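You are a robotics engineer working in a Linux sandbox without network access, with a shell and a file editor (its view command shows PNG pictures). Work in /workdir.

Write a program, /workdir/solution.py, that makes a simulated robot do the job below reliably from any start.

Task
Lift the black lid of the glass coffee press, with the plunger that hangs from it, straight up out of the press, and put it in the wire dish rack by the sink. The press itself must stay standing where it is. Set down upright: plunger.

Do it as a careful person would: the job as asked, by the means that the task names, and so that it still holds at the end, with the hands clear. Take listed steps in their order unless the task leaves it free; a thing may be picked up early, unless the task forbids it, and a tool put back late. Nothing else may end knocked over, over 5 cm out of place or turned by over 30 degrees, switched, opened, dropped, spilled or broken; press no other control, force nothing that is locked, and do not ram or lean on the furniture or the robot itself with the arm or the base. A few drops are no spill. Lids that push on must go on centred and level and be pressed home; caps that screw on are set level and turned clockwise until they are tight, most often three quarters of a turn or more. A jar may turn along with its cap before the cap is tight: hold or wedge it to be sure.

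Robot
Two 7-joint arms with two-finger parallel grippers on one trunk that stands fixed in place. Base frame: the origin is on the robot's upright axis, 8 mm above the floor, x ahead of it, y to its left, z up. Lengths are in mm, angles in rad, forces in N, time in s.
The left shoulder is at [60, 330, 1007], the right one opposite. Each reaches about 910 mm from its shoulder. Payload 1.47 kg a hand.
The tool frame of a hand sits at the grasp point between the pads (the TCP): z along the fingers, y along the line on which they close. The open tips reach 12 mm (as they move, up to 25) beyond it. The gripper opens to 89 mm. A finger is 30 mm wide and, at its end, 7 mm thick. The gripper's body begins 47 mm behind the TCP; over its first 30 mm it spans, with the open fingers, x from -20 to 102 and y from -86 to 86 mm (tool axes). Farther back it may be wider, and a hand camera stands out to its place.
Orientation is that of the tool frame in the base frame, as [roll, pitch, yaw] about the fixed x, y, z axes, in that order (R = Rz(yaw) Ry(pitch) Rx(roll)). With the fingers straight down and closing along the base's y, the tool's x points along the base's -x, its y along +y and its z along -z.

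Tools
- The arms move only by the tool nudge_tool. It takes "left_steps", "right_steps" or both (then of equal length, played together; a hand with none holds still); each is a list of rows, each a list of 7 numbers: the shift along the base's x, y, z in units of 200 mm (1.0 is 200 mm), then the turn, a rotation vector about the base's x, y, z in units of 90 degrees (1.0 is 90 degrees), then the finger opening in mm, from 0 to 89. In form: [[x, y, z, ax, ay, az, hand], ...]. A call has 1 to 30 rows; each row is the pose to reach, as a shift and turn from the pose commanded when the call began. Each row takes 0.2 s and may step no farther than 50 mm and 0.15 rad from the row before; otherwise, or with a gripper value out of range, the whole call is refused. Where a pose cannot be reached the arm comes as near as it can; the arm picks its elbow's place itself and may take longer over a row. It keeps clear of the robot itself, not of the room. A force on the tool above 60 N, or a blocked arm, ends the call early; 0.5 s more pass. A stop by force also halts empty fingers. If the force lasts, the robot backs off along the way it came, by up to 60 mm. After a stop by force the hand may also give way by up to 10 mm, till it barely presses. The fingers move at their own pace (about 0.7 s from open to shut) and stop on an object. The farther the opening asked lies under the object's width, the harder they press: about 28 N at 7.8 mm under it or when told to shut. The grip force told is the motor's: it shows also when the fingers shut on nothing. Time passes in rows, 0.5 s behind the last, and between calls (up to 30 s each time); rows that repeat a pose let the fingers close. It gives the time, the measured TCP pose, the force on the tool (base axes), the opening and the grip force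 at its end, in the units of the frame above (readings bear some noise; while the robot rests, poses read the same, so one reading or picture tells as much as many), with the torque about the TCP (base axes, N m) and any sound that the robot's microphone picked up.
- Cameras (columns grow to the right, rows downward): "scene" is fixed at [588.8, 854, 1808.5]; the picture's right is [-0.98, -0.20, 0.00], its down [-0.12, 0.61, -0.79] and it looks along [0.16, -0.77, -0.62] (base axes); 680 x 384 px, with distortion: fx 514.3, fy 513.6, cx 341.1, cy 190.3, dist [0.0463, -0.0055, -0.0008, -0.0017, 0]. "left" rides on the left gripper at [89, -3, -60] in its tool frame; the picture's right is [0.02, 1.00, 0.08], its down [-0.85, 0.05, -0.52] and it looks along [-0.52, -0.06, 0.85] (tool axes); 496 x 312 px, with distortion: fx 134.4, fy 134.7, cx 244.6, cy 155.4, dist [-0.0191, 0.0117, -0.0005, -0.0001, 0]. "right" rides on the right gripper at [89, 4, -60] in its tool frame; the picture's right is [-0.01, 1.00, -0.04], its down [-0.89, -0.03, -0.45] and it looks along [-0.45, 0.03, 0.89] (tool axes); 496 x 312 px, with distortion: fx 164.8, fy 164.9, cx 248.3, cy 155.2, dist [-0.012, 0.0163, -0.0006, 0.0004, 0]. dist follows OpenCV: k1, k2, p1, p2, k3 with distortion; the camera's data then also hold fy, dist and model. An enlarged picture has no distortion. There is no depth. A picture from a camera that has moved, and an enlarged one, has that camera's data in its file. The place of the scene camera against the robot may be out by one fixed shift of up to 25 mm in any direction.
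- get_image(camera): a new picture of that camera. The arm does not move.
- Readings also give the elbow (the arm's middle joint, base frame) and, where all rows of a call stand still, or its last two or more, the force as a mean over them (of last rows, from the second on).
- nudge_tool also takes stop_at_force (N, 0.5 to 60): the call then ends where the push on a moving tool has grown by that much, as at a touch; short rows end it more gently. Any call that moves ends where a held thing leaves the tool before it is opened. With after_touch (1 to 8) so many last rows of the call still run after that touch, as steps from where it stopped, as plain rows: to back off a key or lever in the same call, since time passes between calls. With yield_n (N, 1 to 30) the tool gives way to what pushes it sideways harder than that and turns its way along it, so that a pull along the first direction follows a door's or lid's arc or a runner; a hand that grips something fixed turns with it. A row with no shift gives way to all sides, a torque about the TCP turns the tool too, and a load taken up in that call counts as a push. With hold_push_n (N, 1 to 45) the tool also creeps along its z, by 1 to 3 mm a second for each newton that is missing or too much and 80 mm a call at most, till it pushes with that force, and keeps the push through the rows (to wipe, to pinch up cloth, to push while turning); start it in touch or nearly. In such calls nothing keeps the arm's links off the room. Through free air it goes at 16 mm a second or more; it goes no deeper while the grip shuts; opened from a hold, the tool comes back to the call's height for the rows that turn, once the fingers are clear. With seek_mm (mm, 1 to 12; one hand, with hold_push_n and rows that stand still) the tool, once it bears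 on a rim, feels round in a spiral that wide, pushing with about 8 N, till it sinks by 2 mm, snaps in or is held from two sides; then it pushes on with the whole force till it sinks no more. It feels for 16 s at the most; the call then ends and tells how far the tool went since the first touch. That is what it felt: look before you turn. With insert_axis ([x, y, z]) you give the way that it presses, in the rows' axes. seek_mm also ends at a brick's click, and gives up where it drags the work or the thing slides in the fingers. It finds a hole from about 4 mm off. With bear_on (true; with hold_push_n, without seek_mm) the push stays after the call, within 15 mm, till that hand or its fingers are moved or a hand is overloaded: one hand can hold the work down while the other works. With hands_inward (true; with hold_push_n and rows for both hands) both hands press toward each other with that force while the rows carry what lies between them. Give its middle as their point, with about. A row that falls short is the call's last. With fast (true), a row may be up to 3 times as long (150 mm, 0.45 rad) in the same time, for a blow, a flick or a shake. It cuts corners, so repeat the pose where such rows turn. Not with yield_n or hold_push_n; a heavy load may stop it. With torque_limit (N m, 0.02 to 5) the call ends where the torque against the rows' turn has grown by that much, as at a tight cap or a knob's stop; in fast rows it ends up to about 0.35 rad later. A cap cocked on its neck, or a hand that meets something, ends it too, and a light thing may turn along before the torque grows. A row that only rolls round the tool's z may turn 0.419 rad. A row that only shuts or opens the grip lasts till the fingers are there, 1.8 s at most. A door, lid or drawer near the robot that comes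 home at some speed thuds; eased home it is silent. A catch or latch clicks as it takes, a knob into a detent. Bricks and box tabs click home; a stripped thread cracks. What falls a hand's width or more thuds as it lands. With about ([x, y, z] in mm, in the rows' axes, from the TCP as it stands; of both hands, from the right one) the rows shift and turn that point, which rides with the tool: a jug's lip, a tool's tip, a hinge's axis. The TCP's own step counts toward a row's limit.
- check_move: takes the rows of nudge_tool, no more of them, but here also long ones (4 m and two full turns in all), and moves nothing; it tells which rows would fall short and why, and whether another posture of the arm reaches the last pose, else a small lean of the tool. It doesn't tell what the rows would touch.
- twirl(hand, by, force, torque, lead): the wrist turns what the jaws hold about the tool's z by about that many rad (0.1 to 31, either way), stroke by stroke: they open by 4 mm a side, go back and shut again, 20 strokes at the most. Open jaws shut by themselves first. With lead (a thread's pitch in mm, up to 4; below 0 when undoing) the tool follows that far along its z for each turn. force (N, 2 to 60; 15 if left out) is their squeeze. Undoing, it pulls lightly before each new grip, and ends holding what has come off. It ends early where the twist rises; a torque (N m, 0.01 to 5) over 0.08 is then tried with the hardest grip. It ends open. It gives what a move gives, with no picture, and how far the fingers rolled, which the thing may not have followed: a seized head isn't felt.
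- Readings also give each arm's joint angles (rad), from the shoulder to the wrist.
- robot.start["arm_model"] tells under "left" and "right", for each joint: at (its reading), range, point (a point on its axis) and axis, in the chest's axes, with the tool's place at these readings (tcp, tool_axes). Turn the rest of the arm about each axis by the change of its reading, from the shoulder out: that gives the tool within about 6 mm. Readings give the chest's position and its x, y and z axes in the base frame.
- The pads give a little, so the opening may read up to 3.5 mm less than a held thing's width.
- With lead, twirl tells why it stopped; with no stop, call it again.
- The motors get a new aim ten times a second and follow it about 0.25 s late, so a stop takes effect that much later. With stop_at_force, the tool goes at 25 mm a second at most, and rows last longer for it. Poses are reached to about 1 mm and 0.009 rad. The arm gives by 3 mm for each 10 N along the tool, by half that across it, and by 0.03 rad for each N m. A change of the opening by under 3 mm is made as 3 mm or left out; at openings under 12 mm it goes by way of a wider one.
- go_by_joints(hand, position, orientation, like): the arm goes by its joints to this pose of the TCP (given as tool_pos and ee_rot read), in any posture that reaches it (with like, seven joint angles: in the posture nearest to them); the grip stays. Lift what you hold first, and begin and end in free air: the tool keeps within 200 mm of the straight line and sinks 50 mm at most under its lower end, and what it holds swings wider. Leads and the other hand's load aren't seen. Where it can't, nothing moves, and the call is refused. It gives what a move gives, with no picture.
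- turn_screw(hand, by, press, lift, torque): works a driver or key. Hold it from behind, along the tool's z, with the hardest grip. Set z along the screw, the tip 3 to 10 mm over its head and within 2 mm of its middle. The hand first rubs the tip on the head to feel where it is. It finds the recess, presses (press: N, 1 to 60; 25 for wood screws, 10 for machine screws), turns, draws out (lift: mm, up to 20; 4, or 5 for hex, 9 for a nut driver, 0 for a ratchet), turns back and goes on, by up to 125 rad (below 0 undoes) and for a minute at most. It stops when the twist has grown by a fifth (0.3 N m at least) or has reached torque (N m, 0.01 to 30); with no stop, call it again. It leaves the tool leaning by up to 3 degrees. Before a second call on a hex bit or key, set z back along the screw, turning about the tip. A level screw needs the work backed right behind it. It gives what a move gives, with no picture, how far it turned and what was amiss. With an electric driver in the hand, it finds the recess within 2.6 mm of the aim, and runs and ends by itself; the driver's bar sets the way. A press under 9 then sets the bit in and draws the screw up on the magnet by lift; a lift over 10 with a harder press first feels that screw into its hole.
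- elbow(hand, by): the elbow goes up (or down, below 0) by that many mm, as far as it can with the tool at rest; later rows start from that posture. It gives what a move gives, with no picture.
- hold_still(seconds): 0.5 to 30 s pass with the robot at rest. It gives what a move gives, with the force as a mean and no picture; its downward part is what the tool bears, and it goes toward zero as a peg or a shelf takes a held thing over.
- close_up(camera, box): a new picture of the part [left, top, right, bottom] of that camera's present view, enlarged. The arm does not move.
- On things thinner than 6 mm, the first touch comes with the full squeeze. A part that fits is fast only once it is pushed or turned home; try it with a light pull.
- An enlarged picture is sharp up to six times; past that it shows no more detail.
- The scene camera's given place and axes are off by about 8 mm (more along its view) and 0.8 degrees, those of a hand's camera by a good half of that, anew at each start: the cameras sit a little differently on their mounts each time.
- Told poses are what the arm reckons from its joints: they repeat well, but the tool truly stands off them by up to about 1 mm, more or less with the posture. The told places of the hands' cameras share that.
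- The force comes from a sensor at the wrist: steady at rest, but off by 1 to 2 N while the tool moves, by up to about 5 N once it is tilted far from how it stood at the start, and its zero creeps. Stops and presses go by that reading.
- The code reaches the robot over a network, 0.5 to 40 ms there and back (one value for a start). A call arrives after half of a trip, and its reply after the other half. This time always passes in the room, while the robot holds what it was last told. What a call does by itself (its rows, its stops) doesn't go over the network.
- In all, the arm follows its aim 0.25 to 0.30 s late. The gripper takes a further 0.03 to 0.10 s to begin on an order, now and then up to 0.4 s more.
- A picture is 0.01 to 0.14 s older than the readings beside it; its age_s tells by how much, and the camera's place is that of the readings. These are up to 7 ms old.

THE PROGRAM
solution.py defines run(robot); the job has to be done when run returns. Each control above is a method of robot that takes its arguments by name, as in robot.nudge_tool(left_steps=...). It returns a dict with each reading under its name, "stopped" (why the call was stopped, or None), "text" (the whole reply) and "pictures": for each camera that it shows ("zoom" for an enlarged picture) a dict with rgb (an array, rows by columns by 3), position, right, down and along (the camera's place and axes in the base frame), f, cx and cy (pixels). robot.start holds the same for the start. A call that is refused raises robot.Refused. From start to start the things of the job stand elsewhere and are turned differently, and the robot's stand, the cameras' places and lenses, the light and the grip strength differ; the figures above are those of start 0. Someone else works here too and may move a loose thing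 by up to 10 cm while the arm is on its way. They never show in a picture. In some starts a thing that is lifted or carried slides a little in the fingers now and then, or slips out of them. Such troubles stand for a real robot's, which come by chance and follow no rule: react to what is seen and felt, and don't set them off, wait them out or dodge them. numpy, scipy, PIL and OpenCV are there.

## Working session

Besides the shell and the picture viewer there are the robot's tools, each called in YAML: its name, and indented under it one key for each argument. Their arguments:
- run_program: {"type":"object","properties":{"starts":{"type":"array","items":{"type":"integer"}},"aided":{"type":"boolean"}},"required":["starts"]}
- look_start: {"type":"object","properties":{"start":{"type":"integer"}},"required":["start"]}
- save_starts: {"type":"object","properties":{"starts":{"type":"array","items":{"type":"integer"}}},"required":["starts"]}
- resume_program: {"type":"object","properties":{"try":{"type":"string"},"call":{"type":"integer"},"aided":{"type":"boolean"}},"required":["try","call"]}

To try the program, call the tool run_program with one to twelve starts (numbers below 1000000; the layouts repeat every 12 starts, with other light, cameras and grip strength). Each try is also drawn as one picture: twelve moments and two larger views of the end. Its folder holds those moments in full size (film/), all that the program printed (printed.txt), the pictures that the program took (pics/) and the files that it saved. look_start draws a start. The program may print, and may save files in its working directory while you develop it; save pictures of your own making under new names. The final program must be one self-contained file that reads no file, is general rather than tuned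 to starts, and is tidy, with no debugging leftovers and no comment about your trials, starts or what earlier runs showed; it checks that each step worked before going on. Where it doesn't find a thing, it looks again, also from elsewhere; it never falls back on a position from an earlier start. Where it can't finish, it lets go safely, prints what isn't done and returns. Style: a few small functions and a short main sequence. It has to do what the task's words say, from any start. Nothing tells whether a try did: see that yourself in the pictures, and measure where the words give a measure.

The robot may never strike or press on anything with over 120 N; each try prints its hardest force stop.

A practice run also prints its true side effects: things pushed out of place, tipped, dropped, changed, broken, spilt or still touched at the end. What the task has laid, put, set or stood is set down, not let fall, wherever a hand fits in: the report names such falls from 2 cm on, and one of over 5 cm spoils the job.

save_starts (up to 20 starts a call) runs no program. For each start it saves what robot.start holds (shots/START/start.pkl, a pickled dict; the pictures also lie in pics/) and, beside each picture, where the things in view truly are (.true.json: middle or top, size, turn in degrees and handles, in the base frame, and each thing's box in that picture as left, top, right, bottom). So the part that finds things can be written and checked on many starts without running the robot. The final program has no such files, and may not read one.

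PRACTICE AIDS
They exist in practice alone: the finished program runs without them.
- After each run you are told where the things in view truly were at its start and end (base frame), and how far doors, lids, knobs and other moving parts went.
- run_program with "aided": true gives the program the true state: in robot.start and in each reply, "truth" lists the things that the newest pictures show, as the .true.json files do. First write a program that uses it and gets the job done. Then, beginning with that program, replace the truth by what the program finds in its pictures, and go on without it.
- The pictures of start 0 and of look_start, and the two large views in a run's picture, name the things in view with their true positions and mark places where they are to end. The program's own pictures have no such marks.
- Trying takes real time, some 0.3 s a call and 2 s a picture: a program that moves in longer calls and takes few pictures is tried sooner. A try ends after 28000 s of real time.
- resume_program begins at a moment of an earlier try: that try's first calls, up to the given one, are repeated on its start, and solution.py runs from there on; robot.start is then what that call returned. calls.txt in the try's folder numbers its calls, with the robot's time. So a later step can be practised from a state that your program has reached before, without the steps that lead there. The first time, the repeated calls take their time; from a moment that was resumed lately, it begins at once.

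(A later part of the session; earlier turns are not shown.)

```bash
cd /workdir && cat dev/main.py
```

```text
"""Lifts the plunger out of the coffee press and stands it in the wire dish rack.

Both hand cameras find the lid and the rack by fitting models of their shapes. One hand takes
the knob from the side while the other watches; the rack's floor is found by touch.
Lengths are in mm. A pose is [x, y, z, lean about x, lean about y, yaw, scale].
"""
import itertools

import cv2
import numpy as np
from scipy.optimize import least_squares
from scipy.spatial.transform import Rotation

UP = np.array([0.0, 0.0, 1.0])

# The plunger's origin is the top of its knob. Profiles are (depth below it, radius).
KNOB_PROFILE = [(0.8, 5), (2.1, 13.3), (3.6, 14.4), (14.3, 14), (19.7, 4)]
LID_PROFILE = [(31, 2), (33.8, 39), (37.7, 45.4), (48.4, 45.4)]
PLUG_PROFILE = [(48, 41.3), (64, 41.3)]
PRESS_BAND_PROFILE = [(74, 45), (90, 45)]
PLUNGER_HEIGHT, DISC_RADIUS, DEPTH_IN_PRESS = 190, 40, 142

# The rack's origin is the middle of its footprint, with x along its length.
RACK_FLOOR, RACK_LOOPS, RACK_RIM = 24, 99, 110
RACK_HALF, LOOPS_MIDDLE, LOOPS_HALF = np.array([172, 142]), np.array([-39, 46.5]), np.array([111, 48.5])

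# The outline of an open finger's tip as the hand's camera sees it, in the tool frame.
FINGER_OUTLINE = [(-16.2, 45.5, -15), (-16.2, 45.5, 12.3), (14.2, 45.5, 12.3), (15.4, 52, 10.4), (15.4, 52, -3)]
UPPER_ARM, FOREARM, WRIST_IN_TOOL = 297.7, 351.1, np.array([-76, 0, -247])
OPEN, SQUEEZE, KNOB_WIDTHS = 89, 15, (23, 36)
GRIP_DIP, GRIP_BELOW_TOP, GRIP_SHORT_OF_AXIS, STAND_OFF = 0.2, 14, 8, 110

# Where the hands wait and watch the counter from: place, heading and dip.
POSTS = {"left": ([505, 390, 1075], -0.45, 0.05), "right": ([505, -420, 1160], 0.55, 0.15)}
TRAVEL_HEIGHT = 1230
HOB_SIDE, SINK_SIDE = np.array([760, 250, 860]), np.array([800, -180, 860])
# Heights over the counter around which the knob is looked for.
KNOB_HEIGHTS = 222, 290
# Further looks: a shift of the posts and a shift of the area that is searched.
LOOKS = [((0, 0, 0), (0, 0, 0)), ((20, 50, 40), (0, 0, 20)), ((20, -50, -15), (0, 0, -20)),
         ((10, 90, 20), (0, 180, 0)), ((10, -90, 20), (0, -180, 0))]


class Setback(Exception):
    """A step did not work; the job is taken up again from a fresh look."""


# Geometry

def unit(v):
    return v / np.linalg.norm(v, axis=-1, keepdims=True)


def grid(*ticks):
    return np.array(list(itertools.product(*ticks)), float)


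def upright(point, yaw=0.0, scale=1.0):
    return np.r_[point, 0.0, 0.0, yaw, scale]


def shifted(pose, by):
    return pose + np.r_[by, 0, 0, 0, 0]


def axes_of(pose):
    return Rotation.from_euler("zyx", pose[5:2:-1]).as_matrix()


def placed(pose, points):
    return pose[:3] + pose[6] * np.asarray(points, float) @ axes_of(pose).T


def aim(heading, dip):
    """Tool axes with the fingers dipping along heading and the camera on top."""
    z = np.array([np.cos(heading) * np.cos(dip), np.sin(heading) * np.cos(dip), -np.sin(dip)])
    y = np.array([np.sin(heading), -np.cos(heading), 0])
    return np.c_[np.cross(y, z), y, z]


# Models and their fit to pictures

class View:
    """An undistorted picture as log brightness, taken from eye by a hand whose TCP was at tool."""

    def __init__(self, picture, eye, axes, tool):
        grey = picture["rgb"].mean(axis=2).astype(np.float32)
        self.image = cv2.GaussianBlur(np.log(grey + 8), (0, 0), 0.7)
        self.eye, self.axes, self.tool = eye, axes, tool
        self.f, self.centre = picture["f"], np.array([picture["cx"], picture["cy"]])

    def project(self, points):
        local = (points - self.eye) @ self.axes.T
        return self.centre + self.f * local[..., :2] / np.maximum(local[..., 2:], 1.0)

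    def pixels_per_mm(self, points):
        return self.f / np.maximum((points - self.eye) @ self.axes[2:].T, 30.0)

    def sample(self, pixels):
        return cv2.remap(self.image, pixels.astype(np.float32), None, cv2.INTER_LINEAR, borderValue=np.nan)


def edge_contrast(view, pixels, normals, pixels_per_mm):
    """How much brighter the picture gets along the normals; 1 is a clear edge."""
    return sum(view.sample(pixels + width * normals) - view.sample(pixels - width * normals)
               for width in (1.2, 1.5 + 1.5 * pixels_per_mm)) / 0.5


def wire_contrast(view, pixels, normals, pixels_per_mm):
    """How much the pixels differ from both of their sides; 1 is a clear wire."""
    width = np.maximum(1.8, 3.2 * pixels_per_mm)
    return ridge(*(view.sample(pixels + k * width * normals) for k in (-1, 0, 1))) / 0.08


def ridge(left, middle, right):
    return np.abs(2 * middle - left - right) - np.abs(left - right)


class DarkSolid:
    """A model of convex parts that show as one dark outline."""

    def __init__(self, parts):
        self.parts, self.points, self.contrast = parts, np.vstack(parts), edge_contrast

    def lines(self, view, pose):
        """Model points on the outline, and its outward normals in the picture."""
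        points, normals, outlines = [], [], []
        for part in self.parts:
            flat = view.project(placed(pose, part)).astype(np.float32)
            hull = cv2.convexHull(flat, returnPoints=False)[:, 0]
            ring = np.r_[hull, hull[0]]
            sides = np.diff(flat[ring], axis=0)
            length = np.r_[0, np.cumsum(np.linalg.norm(sides, axis=1))]
            at = np.interp((np.arange(60) + 0.5) / 60 * length[-1], length, np.arange(len(ring)))
            side = at.astype(int)
            points.append(part[ring[side]] + (at - side)[:, None] * np.diff(part[ring], axis=0)[side])
            normals.append(unit(sides[side, ::-1] * [1, -1]))
            outlines.append(flat[hull])
        points, normals = np.vstack(points), np.vstack(normals)
        outside = view.project(placed(pose, points)) + normals
        free = [all(cv2.pointPolygonTest(o, tuple(p), False) < 0 for o in outlines) for p in outside]
        return points[free], normals[free]


class Segments:
    """A model of straight edges or wires."""

    def __init__(self, ends, spacing, contrast):
        self.ends, self.contrast = np.array(list(ends), float), contrast
        rows = [np.linspace(a, b, int(np.linalg.norm(b - a) / spacing) + 1)[1:-1] for a, b in self.ends]
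        self.points = np.vstack(rows)
        self.tangents = np.vstack([np.gradient(row, axis=0) for row in rows])

    def lines(self, view, pose):
        """Model points on the segments, and their normals in the picture."""
        here, ahead = (view.project(placed(pose, p)) for p in (self.points, self.points + self.tangents))
        return self.points, unit((ahead - here)[:, ::-1] * [1, -1])


def turned(profile):
    angles = np.linspace(0, 2 * np.pi, 48, endpoint=False)
    return np.array([(r * np.cos(a), r * np.sin(a), -depth) for depth, r in profile for a in angles])


def finger_edges():
    for outline in (FINGER_OUTLINE, np.multiply(FINGER_OUTLINE[::-1], (1, -1, 1))):
        yield from zip(outline, outline[1:])


def rack_wires():
    looped = range(-145, 66, 30)
    for (a, b, z), s in itertools.product([(177, 147, 107), (175.4, 145, 67), (171.5, 141.5, 22)], (-1, 1)):
        yield (-155, s * b, z), (155, s * b, z)
        yield (s * a, -125, z), (s * a, 125, z)
    for y in (-82, -3, 93):
        yield (-170, y, 20), (170, y, 20)
    for x in [*looped, 115, 145]:
        yield (x, -140, 22.5), (x, 140, 22.5)
        yield from (((x, s * 140.5, 22.5), (x, s * 147.5, 107)) for s in (-1, 1))
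    for x in looped:
        yield (x + 6, 2, 98), (x + 6, 88, 98)
        yield from (((x, y, 22.5), (x + 6.5, y, 98)) for y in (-3, 93))


LID = DarkSolid([turned(p) for p in (KNOB_PROFILE, LID_PROFILE, PLUG_PROFILE)])
HELD_LID = DarkSolid([turned(p) for p in (LID_PROFILE, PLUG_PROFILE)])
PRESS_BAND = DarkSolid([turned(PRESS_BAND_PROFILE)])
FINGERS = Segments(finger_edges(), 1, edge_contrast)
RACK = Segments(rack_wires(), 14, wire_contrast)


def scan(model, view, pose, radius, depths=(0,)):
    """Score and pose of the best match up to radius mm across the view and at depths along it."""
    points, normals = model.lines(view, pose)
    points = placed(pose, points)
    steps = np.linspace(-radius, radius, 2 * min(int(radius / 2) + 1, 12) + 1)
    shifts = grid(steps, steps, depths) @ [*view.axes[:2], unit(pose[:3] - view.eye)]
    contrast = model.contrast(view, view.project(points + shifts[:, None]), normals, view.pixels_per_mm(points))
    scores = np.clip(np.nan_to_num(contrast) / 2, -0.5, 1).mean(axis=1)
    return scores.max(), shifted(pose, shifts[scores.argmax()])


def match(model, view, pose, radius):
    """Model points that show up to radius mm across their lines, with their normals, pixels and share."""
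    points, normals = model.lines(view, pose)
    world = placed(pose, points)
    zoom = view.pixels_per_mm(world)
    pixels = view.project(world) + np.linspace(-1, 1, 41)[:, None, None] * (radius * zoom + 1.5) * normals
    contrast = model.contrast(view, pixels, normals, zoom)
    best = np.nan_to_num(contrast).argmax(axis=0), np.arange(len(points))
    found = (contrast[best] > 1) & (best[0] % 40 > 0)
    share = found.sum() / max(np.isfinite(contrast[20]).sum(), len(points) / 2)
    return points[found], normals[found], pixels[best][found], share


def fit(model, views, guess, spread, radius=15.0):
    """The pose near guess that fits the views, and the share of the model found in each.

    spread tells how far each pose entry may plausibly differ. The model may also shift a
    little for each view, since a camera's aim is known to a fraction of a degree.
    """
    slack = np.array([[0.6 + 0.006 * np.linalg.norm(guess[:3] - v.tool)] for v in views])

    def as_seen(x):
        return [shifted(guess + x[:7] * spread, by) for by in x[7:].reshape(-1, 3) * slack]

    def errors(x, matches, soft):
        gaps = np.concatenate([((v.project(placed(pose, points)) - pixels) * normals).sum(axis=1)
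                               for v, pose, (points, normals, pixels, _) in zip(views, as_seen(x), matches)])
        return np.r_[np.sign(gaps) * soft * np.sqrt(np.log1p((gaps / soft) ** 2)), x]

    first = scan(model, views[0], guess, radius, np.linspace(-radius, radius, 7))[1]
    poses = [first] + [scan(model, v, first, radius)[1] for v in views[1:]]
    x = np.zeros(7 + 3 * len(views))
    for reach, soft in ((3.0, 30), (3.0, 5), (2.0, 2), (1.0, 1), (0.5, 1)):
        matches = [match(model, v, pose, reach) for v, pose in zip(views, poses)]
        x = least_squares(errors, x, args=(matches, soft), max_nfev=20).x
        poses = as_seen(x)
    return guess + x[:7] * spread, np.array([match(model, v, pose, 0.3)[3] for v, pose in zip(views, poses)])


def score_of(option):
    return option[0]


def distinct(model, scored, apart, count):
    """The best few of the scored poses that differ from each other."""
    best = []
    for _, pose in sorted(scored, key=score_of, reverse=True):
        points = placed(pose, model.points)
        if all(np.abs(points - placed(p, model.points)).max() > apart for p in best):
            best.append(pose)
        if len(best) == count:
            break
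    return best


def rack_guesses(view, centre, yaws, radius, cell=3.0):
    """Likely poses of the rack around centre, judged by its level wires as seen from above."""
    n, pad = int(radius / cell), int(190 / cell)
    ticks = np.arange(-n - pad, n + pad + 1) * cell
    plane = np.dstack([*np.meshgrid(ticks, ticks), np.zeros((len(ticks),) * 2)])
    level = [((a + b) / 2, tuple(int(e / cell) | 1 for e in (b - a)[:2])) for a, b in RACK.ends if a[2] == b[2]]
    scored = []
    for yaw in yaws:
        frame, layers = upright(centre, yaw), {}
        for z, size in {(middle[2], size) for middle, size in level}:
            top = view.sample(view.project(placed(frame, plane + z * UP)))
            lines = np.nan_to_num(ridge(*(np.roll(top, k, axis=int(size[0] == 1)) for k in (-2, 0, 2))))
            layers[z, size] = cv2.dilate(cv2.boxFilter(np.clip(lines, -0.1, 0.2), -1, size, normalize=False), None)
        for sign, turn in ((1, 0), (-1, np.pi)):
            score = 0
            for middle, size in level:
                i, j = np.round(pad + sign * middle[:2] / cell).astype(int)
                score = score + layers[middle[2], size][j:j + 2 * n + 1, i:i + 2 * n + 1]
            for _ in range(3):
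                _, peak, _, at = cv2.minMaxLoc(score)
                scored.append((peak, upright(placed(frame, [*(np.array(at) - n) * cell, 0]), yaw + turn)))
                cv2.circle(score, at, 6, 0, -1)
    return distinct(RACK, scored, 20, 7)


# The hands

class Hand:
    """An arm with its gripper and camera."""

    def __init__(self, robot, name):
        self.robot, self.name, self.opening = robot, name, OPEN
        self.side = 1 if name == "left" else -1
        self.shoulder = np.add(robot.start["chest position"], [60, 330 * self.side, 0])
        self.read(robot.start)
        self.frame = robot.start["pictures"][name]
        self.eye = (self.frame["position"] - self.place) @ self.axes
        self.camera_axes = np.array([self.frame[k] for k in ("right", "down", "along")]) @ self.axes
        self.eye_error, self.finger_share, self.brightest = np.zeros(3), 0.45, 0
        self.calibrate()

    def read(self, reply):
        self.place, angles, self.force, self.gap = (
            np.array(reply[f"{self.name}_{k}"], float) for k in ("tool_pos", "ee_rot", "force", "finger_gap"))
        self.axes = Rotation.from_euler("xyz", angles).as_matrix()
        return reply.get("stopped")

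    def close_up(self, points, margin):
        """An enlarged picture of points in the tool frame, with margin mm around them."""
        whole = View(self.frame, self.eye, self.camera_axes, np.zeros(3))
        size = np.array(whole.image.shape[::-1])
        pixels, border = whole.project(points), margin * whole.pixels_per_mm(points)
        low, high = np.clip([(pixels - border).min(axis=0), (pixels + border).max(axis=0)], 0, size)
        half = max(*(high - low) / size, 1 / 6) * size / 2
        middle = np.clip((low + high) / 2, half, size - half)
        box = np.r_[middle - half, middle + half].round(2).tolist()
        return self.robot.close_up(camera=self.name, box=box)["pictures"]["zoom"]

    def calibrate(self):
        """Finds where the camera sits from the open fingers, which alone are dark in every picture."""
        picture = self.close_up(FINGERS.points, 12)
        self.brightest = np.maximum(self.brightest, picture["rgb"])
        view = View({**picture, "rgb": self.brightest}, self.eye, self.camera_axes, np.zeros(3))
        pose, shares = fit(FINGERS, [view], upright(np.zeros(3)), [6, 6, 6, 0, 0, 0, 0], 18)
        LOG('calib', self.name, pose[:3], shares)
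        if shares[0] > self.finger_share:
            self.eye_error, self.finger_share = pose[:3], shares[0]

    def look(self, points, margin):
        picture = self.close_up((points - self.place) @ self.axes, margin)
        eye = self.place + self.axes @ (self.eye - self.eye_error)
< truncated lines 330-358 >
... - elbow, 0]
        self.read(self.robot.go_by_joints(hand=self.name, position=place.tolist(), like=like.tolist(),
                                          orientation=Rotation.from_matrix(axes).as_euler("xyz").tolist()))
        self.check_arrival(place)

    def travel(self, place, axes):
        """Goes up, across and down, since a swing bows out and would sweep over the counter."""
        self.rise_to(TRAVEL_HEIGHT, step=25)
        self.swing(np.r_[place[:2], TRAVEL_HEIGHT], axes)
        self.move(place, axes)

    def check_arrival(self, place):
        if np.linalg.norm(self.place - place) > 5:
            raise Setback(f"the {self.name} hand did not get where it was sent")

    def set_opening(self, opening):
        self.opening = opening
        self.nudge(rest=2)
        self.check_hold()

    def go_to_post(self, shift=(0, 0, 0)):
        place, heading, dip = POSTS[self.name]
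        if np.linalg.norm(np.add(place, shift) - self.place) > 5:
            self.travel(np.add(place, shift), aim(heading, dip))
            self.calibrate()

    def grip_pose(self, knob, dip=GRIP_DIP, lean=np.eye(3)):
        """The tool's place and axes when it holds the knob whose top is at that point."""
        heading = np.arctan2(*(knob - self.shoulder)[1::-1])
        return knob - lean @ aim(heading, 0) @ [GRIP_BELOW_TOP, 0, GRIP_SHORT_OF_AXIS], lean @ aim(heading, dip)

    def reaches(self, knob):
        place, axes = self.grip_pose(knob)
        return np.linalg.norm(place + axes @ WRIST_IN_TOOL - self.shoulder) < UPPER_ARM + FOREARM - 3

    def holds_knob(self):
        return self.opening == SQUEEZE and KNOB_WIDTHS[0] < self.gap < KNOB_WIDTHS[1]

    def check_hold(self):
        if self.opening == SQUEEZE and not self.holds_knob():
            raise Setback("the knob is not between the fingers")

    def withdraw(self):
        self.set_opening(OPEN)
        self.nudge(-STAND_OFF * self.axes[:, 2])


# Finding things

def fit_rack(hands, guesses):
    """For each guess, the share of the wires that both hands see and the fitted pose."""
    views = [hand.look(placed(guesses[0], RACK.points), 35) for hand in hands]
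    fits = [fit(RACK, views, guess, [20, 20, 20, 0, 0, 0.1, 0.005]) for guess in guesses]
    LOG('shares', *[f[1] for f in fits])
    return [(shares.mean(), pose) for pose, shares in fits]


def find_rack(left, right):
    for post_shift, area_shift in LOOKS:
        right.go_to_post(post_shift)
        left.go_to_post(post_shift)
        centre = SINK_SIDE + area_shift
        wide = right.look(centre + turned([(0, 260), (-RACK_RIM, 260)]), 0)
        guesses = rack_guesses(wide, centre, np.radians(np.arange(0, 180, 2)), 230)
        share, rack = max(fit_rack([right, left], guesses), key=score_of)
        LOG('rack', rack, share)
        if share > 0.57:
            return rack
    raise Setback("the dish rack was not found")


def follow_rack(watcher, hand, rack):
    """The rack's pose now, in case it has been moved."""
    wide = watcher.look(placed(rack, RACK.points), 80)
    guesses = rack_guesses(wide, rack[:3], rack[5] + np.radians(np.arange(-30, 31, 2)), 130)
    *others, (share, kept) = fit_rack([watcher, hand], [*guesses, rack])
    share, seen = max([*others, (share + 0.03, kept)], key=score_of)
    LOG('rack again', seen, share)
    return seen if share > 0.45 else rack


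def fit_plunger(views, guess):
    """The best fit of the lid, which may be upright or lean to any side, and its share in each view."""
    guesses = [guess + [0, 0, 0, *lean, 0, 0] for lean in ((0, 0), (0.2, 0), (-0.2, 0), (0, 0.2), (0, -0.2))]
    fits = [fit(LID, views, leaning, [20, 20, 20, 0.1, 0.1, 0, 0.05], 35) for leaning in guesses]
    return max(fits, key=lambda fitted: fitted[1].mean())


def find_plunger(left, right, rack, rack_first):
    """The pose of the standing plunger, and each hand's view of it."""
    sides = [(left, right, HOB_SIDE), (right, left, rack)][::-1 if rack_first else 1]
    for (post_shift, area_shift), (hand, other, centre) in itertools.product(LOOKS, sides):
        right.go_to_post(post_shift)
        left.go_to_post(post_shift)
        knobs = [*centre[:2], rack[2]] + grid(range(-160, 161, 40), range(-160, 161, 40), KNOB_HEIGHTS) + area_shift
        wide = hand.look(knobs, 0)
        for guess in distinct(LID, [scan(LID, wide, upright(knob), 30) for knob in knobs], 45, 2):
            views = {h: h.look(placed(guess, LID.points), 30) for h in (hand, other)}
            plunger, shares = fit_plunger([*views.values()], guess)
            LOG('lid', hand.name, guess[:3], plunger, shares)
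            if shares.min() > 0.4 and shares.mean() > 0.53:
                return plunger, views
    raise Setback("the plunger was not found standing")


def survey(left, right, rack, rack_first):
    """A fresh look from the posts: the rack, the plunger and the views of the plunger."""
    right.go_to_post()
    left.go_to_post()
    rack = follow_rack(right, left, rack)
    return rack, *find_plunger(left, right, rack, rack_first)


def sag_and_axis(model, view, expected):
    """How far below the expected pose a view shows the lid, and the lid's axis; nan if it does not show."""
    seen, shares = fit(model, [view], expected, [3, 3, 40, 0.06, 0.06, 0, 0], 24)
    LOG('hang', seen - expected, np.degrees(np.hypot(*seen[3:5])), shares)
    return (expected[2] - seen[2], axes_of(seen)[:, 2]) if shares[0] > 0.4 else (np.nan, UP * np.nan)


def foot_in(rack, plunger):
    """The plunger's foot in the rack's frame."""
    return (placed(plunger, -PLUNGER_HEIGHT * UP) - rack[:3]) @ axes_of(rack)


def is_over(rack, plunger):
    return (np.abs(foot_in(rack, plunger)[:2]) < RACK_HALF).all()


def is_cocked(plunger):
    return np.hypot(*plunger[3:5]) > 0.08


def stands_in(rack, plunger):
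    return is_over(rack, plunger) and foot_in(rack, plunger)[2] < RACK_FLOOR + 30 and not is_cocked(plunger)


def press_stands(hands, press):
    """Tells if the black band round the glass shows where it was."""
    views = [hand.look(placed(press, PRESS_BAND.points), 40) for hand in hands]
    seen, shares = fit(PRESS_BAND, views, press, [20, 20, 10, 0, 0, 0, 0], 25)
    LOG('press', seen - press, shares)
    return shares.mean() > 0.3 and np.linalg.norm(seen - press) < 30


# Planning

def above_rim(rack, plunger, spot):
    """Where the knob's top is when the plunger hangs over spot, clear of the rack."""
    return np.r_[spot[:2], rack[2] + RACK_RIM + PLUNGER_HEIGHT * plunger[6] + 35]


def lifted_clear(rack, plunger):
    """Where the knob's top is when the plunger has been lifted out of the press or the rack."""
    if is_over(rack, plunger):
        return above_rim(rack, plunger, plunger)
    return plunger[:3] + (DEPTH_IN_PRESS * plunger[6] + 30) * UP


def free_spots(hand, rack, plunger, press, on_loops):
    """Places for the knob's top where this hand can stand the plunger, each with its merit."""
    spots = grid(range(-130, 131, 4), range(-100, 101, 4))
    beyond_loops = (np.abs(spots - LOOPS_MIDDLE) - LOOPS_HALF).max(axis=1)
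    within_walls = (RACK_HALF - np.abs(spots)).min(axis=1)
    room = np.minimum(10 - beyond_loops if on_loops else beyond_loops, within_walls) - DISC_RADIUS * plunger[6]
    height = (RACK_LOOPS if on_loops else RACK_FLOOR) + PLUNGER_HEIGHT * plunger[6]
    knobs = placed(rack, np.c_[spots, np.full(len(spots), height)])
    arm = (knobs - hand.shoulder)[:, :2]
    beside_press = np.abs(unit(arm)[:, ::-1] * [1, -1] @ (press[:2] - hand.shoulder[:2]))
    merit = np.minimum(room, 22) - 0.02 * np.linalg.norm(spots, axis=1) - 0.01 * np.linalg.norm(arm, axis=1)
    return [(merit[i], knobs[i]) for i in np.flatnonzero((room > 4) & (beside_press > 170))
            if hand.reaches(above_rim(rack, plunger, knobs[i]))]


def choose_spot(hands, rack, plunger, press):
    """A hand and its spot on the rack's floor; else one on the plate loops, for the other hand to go on from."""
    for on_loops in (False, True):
        options = [(merit - 0.04 * np.linalg.norm(plunger[:3] - hand.shoulder), hand, spot)
                   for hand in hands for merit, spot in free_spots(hand, rack, plunger, press, on_loops)]
        if options:
            LOG('spot', on_loops, max(options, key=score_of)[::2])
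            return max(options, key=score_of)[1:]
    raise Setback("no hand reaches both the plunger and a free place in the rack")


# The steps

def approach(hand, plunger, views):
    """Brings the open fingers round the knob, looking again on the way. Returns the plunger's refined pose."""
    guess, play = (plunger, 0.05) if is_cocked(plunger) else (upright(plunger[:3], 0, plunger[6]), 0)
    place, axes = hand.grip_pose(guess[:3], lean=axes_of(guess))
    hand.travel(place - STAND_OFF * axes[:, 2], axes)
    near = hand.look(placed(guess, LID.points), 25)
    plunger, shares = fit(LID, [near, *views.values()], guess, [20, 20, 20, play, play, 0, 0.03], 10)
    LOG('near', plunger, shares)
    if shares[0] < 0.3:
        raise Setback("the plunger is no longer where it was seen")
    hand.move(*hand.grip_pose(plunger[:3] + 6 * UP, lean=axes_of(plunger)))
    seen, shares = fit(LID, [hand.look(placed(plunger, LID.points), 15)], plunger, [20, 20, 0, 0, 0, 0, 0], 5)
    LOG('over', seen - plunger, shares)
    if shares[0] < 0.15 or np.linalg.norm(seen - plunger) > 13:
        raise Setback("the plunger is no longer where it was seen")
    return plunger


def feel_for_lid(hand):
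    """Lets the fingers down until they touch the lid, so that they reach as far below the knob as they can."""
    hand.set_opening(45)
    hand.nudge(-16 * UP, step=1, rest=0, stop_at_force=2)
    hand.nudge(UP)


def straighten(hand, plunger):
    """Turns a cocked plunger upright about its foot and lets it down."""
    hand.set_opening(SQUEEZE)
    knob = placed(plunger, -PLUNGER_HEIGHT * UP) + (PLUNGER_HEIGHT * plunger[6] + 10) * UP
    hand.move(*hand.grip_pose(knob), step=5)
    hand.nudge(-60 * UP, step=4, rest=0, stop_at_force=2)


def pick_up(hand, watcher, rack, plunger, view_before):
    """Grips the knob and lifts it straight up, checking load and grip while the press still guides the foot."""
    start, top, unloaded = hand.place, lifted_clear(rack, plunger)[2] - GRIP_BELOW_TOP, hand.force[2]
    sag_before, _ = sag_and_axis(LID, view_before, plunger)
    hand.set_opening(SQUEEZE)
    LOG('grip', hand.place)
    hand.rise_to(start[2] + 19, step=5, rest=3)
    LOG('load', unloaded - hand.force[2])
    if unloaded - hand.force[2] > 5:
        raise Setback("more than the plunger hangs on the knob")
    hand.rise_to(top - 42)
    lifted = shifted(plunger, hand.place - start)
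    sag, _ = sag_and_axis(HELD_LID, watcher.look(placed(lifted, LID.points), 35), lifted)
    if sag - sag_before > 9:
        raise Setback("the knob has slid down in the fingers")
    hand.rise_to(top)


def hover(hand, knob, press, dip):
    """Carries the knob to that point, keeping its height until the press and its handle are passed."""
    if np.linalg.norm(hand.place[:2] - press[:2]) < 100:
        way = knob[:2] - press[:2]
        past = press[:2] + way * min(1, 160 / np.linalg.norm(way))
        hand.move(*hand.grip_pose(np.r_[past, hand.place[2] + GRIP_BELOW_TOP], dip))
    hand.move(*hand.grip_pose(knob, dip))


def lower(hand, spot):
    """Goes down to a light touch and tells if it came at the height of spot."""
    height = spot[2] - GRIP_BELOW_TOP
    touched = hand.nudge((height - 18 - hand.place[2]) * UP, step=4, rest=0, stop_at_force=2)
    LOG('lower', touched, hand.place[2] - height)
    return touched and hand.place[2] < height + 35


def set_down(hand, watcher, rack, plunger, press, spot):
    """Stands the plunger in the rack. Where its foot catches on a wire, tries again a little aside."""
    dip = GRIP_DIP
    for aside in (0, 0, 7, -7, 14, -14):
        hanging = upright(above_rim(rack, plunger, spot), 0, plunger[6])
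        hover(hand, hanging[:3], press, dip)
        _, axis = sag_and_axis(HELD_LID, watcher.look(placed(hanging, LID.points), 35), hanging)
        lean = axis @ np.cross(UP, hand.axes[:, 1])
        if abs(lean) > 0.025:
            dip -= lean
        rack = follow_rack(watcher, hand, rack)
        spot = choose_spot([hand], rack, plunger, press)[1] + axes_of(rack) @ [aside, -aside, 0]
        hover(hand, above_rim(rack, plunger, spot), press, dip)
        if lower(hand, spot):
            return
        hand.check_hold()
    raise Setback("the plunger found no footing in the rack")


def put_back(hand, rack, plunger):
    """Returns the held plunger to where it was taken from. Where its foot lands on a rim, tries a little aside."""
    if np.linalg.norm(hand.place[:2] - plunger[:2]) < 20 and lower(hand, plunger):
        return
    for aside in sorted(grid(range(-8, 9, 4), range(-8, 9, 4), [0]), key=np.linalg.norm):
        place, axes = hand.grip_pose(lifted_clear(rack, plunger) + aside)
        hand.nudge((place[2] - hand.place[2]) * UP)
        hand.head_for(place, axes)
        if lower(hand, plunger) or not hand.holds_knob():
            return


def transfer(hands, rack, plunger, views, press):
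    """One go at moving the plunger into the rack. It ends with an empty hand and tells if the plunger got there."""
    able = [hand for hand in hands if hand.reaches(lifted_clear(rack, plunger))]
    hand, spot = choose_spot(able, rack, plunger, press)
    watcher = next(other for other in hands if other is not hand)
    try:
        plunger = approach(hand, plunger, views)
        feel_for_lid(hand)
        if is_cocked(plunger):
            straighten(hand, plunger)
            return False
        pick_up(hand, watcher, rack, plunger, views[watcher])
        set_down(hand, watcher, rack, plunger, press, spot)
        return True
    except (Setback, hand.robot.Refused) as trouble:
        print(f"Starting over: {trouble}.")
        if hand.holds_knob():
            put_back(hand, rack, plunger)
        return False
    finally:
        hand.withdraw()


def run(robot):
    try:
        hands = Hand(robot, "left"), Hand(robot, "right")
        rack, plunger, views = survey(*hands, find_rack(*hands), rack_first=False)
        press = plunger
        for _ in range(8):
            arrived = transfer(hands, rack, plunger, views, press)
            rack, plunger, views = survey(*hands, rack, rack_first=arrived)
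            if stands_in(rack, plunger):
                break
            if abs(plunger[2] - press[2]) < 12 and not is_cocked(plunger):
                press = plunger
        else:
            raise Setback("every attempt failed")
        print("The plunger stands upright in the dish rack.")
        print("Done." if press_stands(hands, press) else "Not done: the press was not seen standing in its place.")
    except (Setback, robot.Refused) as trouble:
        print(f"Not done: the plunger was not seen standing in the dish rack; {trouble}.")
```

```bash
cd /workdir && cat dev/build.sh dev/debug_tail.py dev/r.sh dev/rep.py dev/off.py; ls dev runs | head -150
```

```text
#!/bin/bash
cd /workdir
if [ "$1" = final ]; then grep -v '^ *LOG(' dev/main.py > solution.py; else cat dev/main.py dev/debug_tail.py $2 > solution.py; fi
python3 -m py_compile solution.py && wc -l solution.py


# ---- development wrapper ----
import pickle as _pickle
_log = open('log.txt', 'w'); _views = []
def LOG(*a):
    with np.printoptions(precision=2, suppress=True, linewidth=200):
        _log.write(' '.join(str(round(float(x), 2)) if isinstance(x, float) else str(x) for x in a) + '\n'); _log.flush()
_read, _look, _run = Hand.read, Hand.look, run
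def _read2(s, r):
    o = _read(s, r)
    LOG('   ', s.name, 't', r['t'], s.place, 'F', s.force, 'gap', s.gap, r[s.name + '_grip_force'], o or '', [k + ':' + str(r[k]) for k in r if 'reach' in k or 'sound' in k or 'hear' in k] or '')
    LOG('      joints', np.array(r[s.name + '_joint angles']), np.array(r[s.name + '_elbow']).round())
    return o
def _look2(s, p, m):
    v = _look(s, p, m); _views.append(dict(vars(v), image=v.image.astype(np.float16), name=s.name)); LOG('    view', len(_views) - 1, s.name); return v
Hand.read, Hand.look = _read2, _look2
def run(robot):
    try: _run(robot)
    finally: _pickle.dump(_views, open('views.pkl', 'wb'))
#!/bin/bash
cd /workdir; n=${1:-$(ls runs | tail -1 | cut -c1-3)}
python3 dev/rep.py $n | sed -E 's/R2? [-0-9,]+ \([0-9]+\) ?//g; s/L\([0-9,]+\) ?//g; s/ [0-9.]+d / /g' | cut -c1-330; grep 'left the\|heard' runs/${n}_*/log.txt | cut -c1-75 | head
import sys,re,glob;sys.path.insert(0,'dev')
import numpy as np
from kin import truth
def nums(l): return np.array([float(x) for x in re.findall(r'-?\d+\.?\d*(?:e-?\d+)?',l)])
def f(v): return ','.join('%d'%round(x) for x in np.atleast_1d(v))
E={}
for d in sorted([x for a in sys.argv[1:] for x in glob.glob(f'runs/{a}_*')],key=lambda d:int(d.split('start')[1])):
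    s=int(d.split('start')[1]);T=truth(s%12);r=T['dish rack'];p=T['plunger']
    rt=np.r_[r['centre'][:2],r['foot_top_z'][0]];pt=np.r_[p['centre'][:2],p['foot_top_z'][1]]
    out=[f'{s}({s%12})'];cal=[];gaps=[]
    for l in open(d+'/log.txt'):
        n=nums(l);k=l.split(' ')[0]
        if k=='calib': cal.append(n[-1])
        if k=='rack':
            tag='R2' if 'again' in l else 'R';out.append(f'{tag} {f(n[:3]-rt)} ({f(n[7:]*100)})');E.setdefault(tag,[]).append(n[:3]-rt)
        if k=='lid': out.append(f'L({f(n[10:]*100)})')
        if k=='near': out.append(f'N {f(n[:3]-pt)} ({f(n[7]*100)})');E.setdefault('N',[]).append(n[:3]-pt)
        if k=='over': out.append(f'O {f(n[:2])} ({f(n[7]*100)})')
        if k=='grip': out.append(f'G {pt[2]-n[2]:.1f}')
        if k=='press': out.append(f'P {f(n[:3])} ({f(n[7:]*100)})')
        if k=='load': out.append(f'W {n[0]}')
        if k=='hang': out.append(f'H {f(n[2])} {n[7]:.1f}d ({f(n[8]*100)})')
        if k=='lower': out.append(f'D {"" if "stop" in l else "none "}{n[-1]:.0f}')
    print(*out,'c',f(min(cal)*100))
for k,v in E.items(): print(k,np.mean(v,0).round(1),np.std(v,0).round(1))
import sys,pickle,glob,time,re;sys.path.insert(0,'dev')
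import main; from main import *; from mont import mont; from kin import truth
main.LOG=lambda *a:None
np.set_printoptions(precision=1,suppress=True,linewidth=200)
def views(d):
    out=[]
    for e in pickle.load(open(d+'/views.pkl','rb')):
        v=View.__new__(View);v.__dict__.update(e);v.image=v.image.astype(np.float32);out.append(v)
    return out
def poses(d):
    T=truth(int(d.split('start')[1])%12);r=T['dish rack'];p=T['plunger']
    return upright(np.r_[r['centre'][:2],r['foot_top_z'][0]],np.radians(r['yaw'])),upright(np.r_[p['centre'][:2],p['foot_top_z'][1]],0,p['size'][2]/190)
def rerr(x,t): return np.r_[x[:3]-t[:3],(np.degrees(x[5]-t[5])+180)%360-180]
def overlay(v,model,poses,k=1.0):
    g=np.exp(v.image)-8;g=np.clip(g/np.percentile(g,98),0,1)**.7*255
    im=cv2.cvtColor(cv2.resize(g.astype(np.uint8),None,fx=k,fy=k,interpolation=cv2.INTER_CUBIC),cv2.COLOR_GRAY2BGR)
    for pose,c in zip(poses,[(0,0,255),(0,255,0),(255,128,0)]):
        P,N=model.lines(v,pose)
        for u in v.project(placed(pose,P)): cv2.circle(im,tuple(((u+.5)*k-.5).round().astype(int).tolist()),1,c,-1)
    return im
def dirs(*a): return sorted([x for k in a for x in glob.glob(f'runs/{k}_*')],key=lambda d:int(d.split('start')[1]))
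def logged(d,key):
    return [np.array([float(x) for x in re.findall(r'-?\d+\.?\d*',l)]) for l in open(d+'/log.txt') if l.startswith(key)]
from pics import loadpic
def fingerviews(d):
    """{hand:[view at start, composite view]} in the tool frame"""
    Z=sorted(glob.glob(d+'/pics/*_zoom.png'))[:4];P=[loadpic(z) for z in Z];out={}
    for h,(a,b) in(('left',(0,3)),('right',(1,2))):
        pl,hd,dp=POSTS[h];R=aim(hd,dp);pos=logged(d,'    '+h+' t')[1][1:4];p=P[b]
        eye=(p['position']-pos)@R;ax=np.array([p[k] for k in('right','down','along')])@R
        out[h]=[View({**p,'rgb':rgb},eye,ax,np.zeros(3)) for rgb in(P[a]['rgb'],np.maximum(P[a]['rgb'],p['rgb']))]
    return out
def calib(v): return fit(FINGERS,[v],upright(np.zeros(3)),[6,6,6,0,0,0,0],18)
def recal(d):
    V=views(d);F=fingerviews(d);C={h:calib(F[h][1])[0][:3] for h in F}
    for v in V:
        f=F[v.name][1];v.R=v.axes.T@f.axes;v.eye=v.tool+v.R@(f.eye-C[v.name])
    return V
dev:
aided1.py
base.py
build.sh
collect8.py
debug_tail.py
dims.py
j.sh
kin.py
m1.png
main.py
main_v3.py
main_v4.py
main_v5.py
main_v6.py
main_v7bad.py
mont.py
off.py
ortho.py
pics.py
probe.py
prof.py
r.sh
rackposes.pkl
rel.py
rep.py
t1.py
t10.py
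t11.py
t12.py
t13.py
t14.py
t15.py
t16.py
t17.py
t18.py
t19.py
t2.py
t20.py
t21.py
t22.py
t23.py
t24.py
t25.py
t26.py
t3.py
t4.py
t5.py
t6.py
t7.py
t8.py
t9.py
vision.py

runs:
002_start11
002_start3
002_start7
003_start7
004_start7
005_start0
005_start1
005_start10
005_start11
005_start19
005_start2
005_start3
005_start4
005_start5
005_start6
005_start8
005_start9
006_start1
007_start9
008_start24
008_start25
008_start26
008_start27
008_start28
008_start29
008_start30
008_start31
008_start32
008_start33
008_start34
008_start35
009_start36
009_start37
010_start38
010_start39
010_start40
010_start41
010_start42
010_start43
010_start44
010_start45
010_start46
010_start47
010_start48
010_start49
011_start100
011_start101
011_start102
011_start103
011_start104
011_start105
011_start106
011_start107
011_start108
011_start109
011_start2
011_start3
012_start200
012_start201
012_start202
012_start203
012_start204
012_start205
012_start206
012_start207
012_start208
012_start209
012_start210
012_start211
013_start1000
013_start1001
013_start1002
013_start1003
013_start1004
013_start1005
013_start1006
013_start1007
013_start1008
013_start1009
013_start1010
013_start1011
014_start1006
015_start2
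016_start2
017_start1005
017_start1006
017_start109
017_start2
017_start204
017_start208
018_start5000
018_start5001
018_start5002
018_start5003
018_start5004
```

```bash
cd /workdir && sed -n 325,365p dev/main.py; ls runs | tail -20
```

```text
    def look(self, points, margin):
        picture = self.close_up((points - self.place) @ self.axes, margin)
        eye = self.place + self.axes @ (self.eye - self.eye_error)
        return View(picture, eye, self.camera_axes @ self.axes.T, self.place)

    def nudge(self, shift=(0, 0, 0), turn=(0, 0, 0), step=25, rest=1, **limits):
        """Shifts and turns the tool evenly, rests for some rows, and tells if it was stopped."""
        count = int(min(max(np.linalg.norm(shift) / step, np.linalg.norm(turn) / 0.1) + 1, 30 - rest))
        whole = np.r_[np.divide(shift, 200), np.divide(turn, np.pi / 2)]
        rows = [[*(whole * min(k / count, 1)).tolist(), self.opening] for k in range(1, count + rest + 1)]
        return self.read(self.robot.nudge_tool(**{f"{self.name}_steps": rows}, **limits))

    def head_for(self, place, axes, **pace):
        self.nudge(place - self.place, Rotation.from_matrix(axes @ self.axes.T).as_rotvec(), **pace)

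    def move(self, place, axes, **pace):
        self.head_for(place, axes, **pace)
        self.check_hold()
        self.check_arrival(place)

    def rise_to(self, height, step=15, rest=1):
        self.move(np.r_[self.place[:2], max(height, self.place[2])], self.axes, step=step, rest=rest)

    def swing(self, place, axes):
        """Goes by the joints, into the posture nearest to a plain arm with its elbow up."""
        wrist = place + axes @ WRIST_IN_TOOL - self.shoulder
        span = min(np.linalg.norm(wrist), UPPER_ARM + FOREARM - 1)
        bend = np.arccos((span ** 2 - UPPER_ARM ** 2 - FOREARM ** 2) / (2 * UPPER_ARM * FOREARM))
        lean = np.arccos(unit(wrist)[2]) - np.arctan2(FOREARM * np.sin(bend), UPPER_ARM + FOREARM * np.cos(bend))
        shoulder, elbow = lean - 0.177, bend + 0.4
        like = np.r_[-self.side * np.arctan2(wrist[1], wrist[0]), shoulder, 0, elbow, 0,
                     np.arccos(axes[2, 2]) - shoulder - elbow, 0]
        self.read(self.robot.go_by_joints(hand=self.name, position=place.tolist(), like=like.tolist(),
                                          orientation=Rotation.from_matrix(axes).as_euler("xyz").tolist()))
        self.check_arrival(place)

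    def travel(self, place, axes):
        """Goes up, across and down, since a swing bows out and would sweep over the counter."""
        self.rise_to(TRAVEL_HEIGHT, step=25)
        self.swing(np.r_[place[:2], TRAVEL_HEIGHT], axes)
018_start5000
018_start5001
018_start5002
018_start5003
018_start5004
018_start5005
018_start5006
018_start5007
018_start5008
018_start5009
018_start5010
018_start5011
019_start5008
020_start5005
020_start5008
020_start5010
021_start5005
021_start5009
021_start5010
022_start5010
```

```bash
cd /workdir && sed -i 's/PRESS_BAND_PROFILE = \[(74, 45), (90, 45)\]/PRESS_BAND_PROFILE = [(70, 45), (91, 45)]/' dev/main.py && grep -n PRESS_BAND_PROFILE dev/main.py && cp dev/main.py dev/main_v8.py && dev/build.sh; ls runs/022_start5010; cat runs/022_start5010/printed.txt
```

```text
20:PRESS_BAND_PROFILE = [(70, 45), (91, 45)]
187:PRESS_BAND = DarkSolid([turned(PRESS_BAND_PROFILE)])
703 solution.py
calls.txt
film
film.png
log.txt
pics
printed.txt
solution.py
R 0.7 -1.1 -0.9 2.6 0.6 0.3 -1.4 | L 1.0 -1.4 -1.2 2.8 0.5 -0.3 -1.6 | 
left 0.1 -0.4 0.0 2.5 -0.1 -0.3 0.1 | lift 0.0 -0.1 0.1 2.1 -0.0 -0.2 0.0 | hover 0.9 1.1 -0.5 0.5 0.8 0.2 -0.4 | post -2.1 1.4 2.0 2.8 0.7 -0.3 -1.8 | 
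left 0.1 -0.2 -0.0 2.3 0.0 -0.3 -0.0 | lift 0.1 0.1 -0.0 1.8 -0.0 -0.2 0.0 | hover 0.5 0.8 0.0 1.0 -0.0 -0.0 0.0 | post 0.1 0.2 -0.8 2.6 -1.2 -1.5 0.5 | 
left 0.0 -0.3 -0.0 2.4 -0.0 -0.3 0.0 | lift 0.0 0.1 0.0 1.9 0.0 -0.2 -0.0 | hover 0.4 0.6 0.0 1.4 0.1 -0.2 -0.1 | post -0.2 0.2 -0.5 2.6 -1.2 -1.4 0.4 | 
left 0.2 -0.6 0.0 2.6 0.0 -0.2 -0.0 | lift 0.2 -0.2 0.0 2.2 0.0 -0.3 -0.0 | hover 0.7 0.8 -0.1 1.1 0.6 -0.1 -0.6 | post -0.7 0.1 0.0 2.6 -1.2 -1.3 0.4 | 
right 0.6 0.3 0.0 1.7 0.2 -0.2 -0.2 | lift 0.7 0.7 -0.1 1.0 0.2 0.1 -0.1 | hover 0.1 0.4 0.1 1.6 0.1 -0.3 -0.1 | post -0.1 0.0 -0.7 2.2 -1.5 -1.3 0.9 | 
right 0.4 0.1 -0.2 1.9 -0.2 -0.3 0.2 | lift 0.2 0.5 0.0 1.4 -0.3 -0.1 0.2 | hover 0.1 0.6 -0.0 1.4 -0.2 -0.2 0.2 | post 1.1 -1.7 -1.2 2.5 -1.0 0.5 -0.2 | 
right 0.1 -0.3 0.0 2.4 -0.1 -0.3 0.1 | lift 0.1 0.0 0.1 2.0 -0.0 -0.2 0.0 | hover 0.1 0.1 0.1 2.1 0.0 -0.4 -0.0 | post -0.1 0.0 -0.7 2.2 -1.5 -1.3 0.9 | 
{'stopped': None, 'left hand would fall short': 'row 2 (row 2: the arm is stretched; short by 199.0 mm and 0.0 rad; no clear posture reaches the last pose from here)', 'truth': [{'name': 'plunger', 'centre': [689.0, 256.0, 989.0], 'size': [94.0, 94.0, 195.0], 'yaw': -93.0, 'tilt': 0, 'foot_top_z': [891.0, 1086.0], 'handles': [[689.0, 256.0, 1078.0]]}, {'name': 'dish rack', 'centre': [787.0, -179.0, 913.0], 'size': [360.0, 300.0, 110.0], 'yaw': 22.0, 'tilt': 0, 'foot_top_z': [858.0, 968.0]}, {'name': 'coffee press', 'centre': [688.0, 230.0, 953.0], 'size': [148.0, 92.0, 166.0], 'yaw': -93.0, 'tilt': 0, 'foot_top_z': [870.0, 1037.0], 'handles': [[684.0, 163.0, 962.0]]}, {'name': 'cooker back right knob', 'centre': [507.0, 368.0, 807.0], 'handles': [[507.0, 368.0, 807.0]], 'moves': 'turns', 'axis': [-1.0, 0.0, 0.0], 'pivot': [521.0, 368.0, 807.0], 'now': 180.0, 'shut_open':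 [180.0, 0.0]}, {'name': 'cooker back left knob', 'centre': [507.0, 459.0, 807.0], 'handles': [[507.0, 459.0, 807.0]], 'moves': 'turns', 'axis': [-1.0, 0.0, 0.0], 'pivot': [521.0, 459.0, 807.0], 'now': 180.0, 'shut_open': [180.0, 0.0]}, {'name': 'cooker front right knob', 'centre': [507.0, 277.0, 807.0], 'handles': [[507.0, 277.0, 807.0]], 'moves': 'turns', 'axis': [-1.0, 0.0, 0.0], 'pivot': [520.0, 277.0, 807.0], 'now': 180.0, 'shut_open': [180.0, 0.0]}, {'name': 'cooker front left knob', 'centre': [508.0, 550.0, 807.0], 'handles': [[508.0, 550.0, 807.0]], 'moves': 'turns', 'axis': [-1.0, 0.0, 0.0], 'pivot': [521.0, 550.0, 807.0], 'now': 180.0, 'shut_open': [180.0, 0.0]}, {'name': 'cooker oven dial', 'centre': [506.0, 185.0, 807.0], 'handles': [[506.0, 185.0, 807.0]], 'moves': 'turns', 'axis': [1.0, 0.0, 0.0], 'pivot': [520.0, 185.0, 807.0], 'now': 0.0, 'shut_open': [0.0, 260.0]}], 'pictures': {}}
{'stopped': None, 'text': 'every row is in reach', 'every row is in reach': '', 'truth': [{'name': 'plunger', 'centre': [689.0, 256.0, 989.0], 'size': [94.0, 94.0, 195.0], 'yaw': -93.0, 'tilt': 0, 'foot_top_z': [891.0, 1086.0], 'handles': [[689.0, 256.0, 1078.0]]}, {'name': 'dish rack', 'centre': [787.0, -179.0, 913.0], 'size': [360.0, 300.0, 110.0], 'yaw': 22.0, 'tilt': 0, 'foot_top_z': [858.0, 968.0]}, {'name': 'coffee press', 'centre': [688.0, 230.0, 953.0], 'size': [148.0, 92.0, 166.0], 'yaw': -93.0, 'tilt': 0, 'foot_top_z': [870.0, 1037.0], 'handles': [[684.0, 163.0, 962.0]]}, {'name': 'cooker back right knob', 'centre': [507.0, 368.0, 807.0], 'handles': [[507.0, 368.0, 807.0]], 'moves': 'turns', 'axis': [-1.0, 0.0, 0.0], 'pivot': [521.0, 368.0, 807.0], 'now': 180.0, 'shut_open': [180.0, 0.0]}, {'name': 'cooker back left knob', 'centre': [507.0, 459.0, 807.0], 'handles':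 [[507.0, 459.0, 807.0]], 'moves': 'turns', 'axis': [-1.0, 0.0, 0.0], 'pivot': [521.0, 459.0, 807.0], 'now': 180.0, 'shut_open': [180.0, 0.0]}, {'name': 'cooker front right knob', 'centre': [507.0, 277.0, 807.0], 'handles': [[507.0, 277.0, 807.0]], 'moves': 'turns', 'axis': [-1.0, 0.0, 0.0], 'pivot': [520.0, 277.0, 807.0], 'now': 180.0, 'shut_open': [180.0, 0.0]}, {'name': 'cooker front left knob', 'centre': [508.0, 550.0, 807.0], 'handles': [[508.0, 550.0, 807.0]], 'moves': 'turns', 'axis': [-1.0, 0.0, 0.0], 'pivot': [521.0, 550.0, 807.0], 'now': 180.0, 'shut_open': [180.0, 0.0]}, {'name': 'cooker oven dial', 'centre': [506.0, 185.0, 807.0], 'handles': [[506.0, 185.0, 807.0]], 'moves': 'turns', 'axis': [1.0, 0.0, 0.0], 'pivot': [520.0, 185.0, 807.0], 'now': 0.0, 'shut_open': [0.0, 260.0]}], 'pictures': {}}
```

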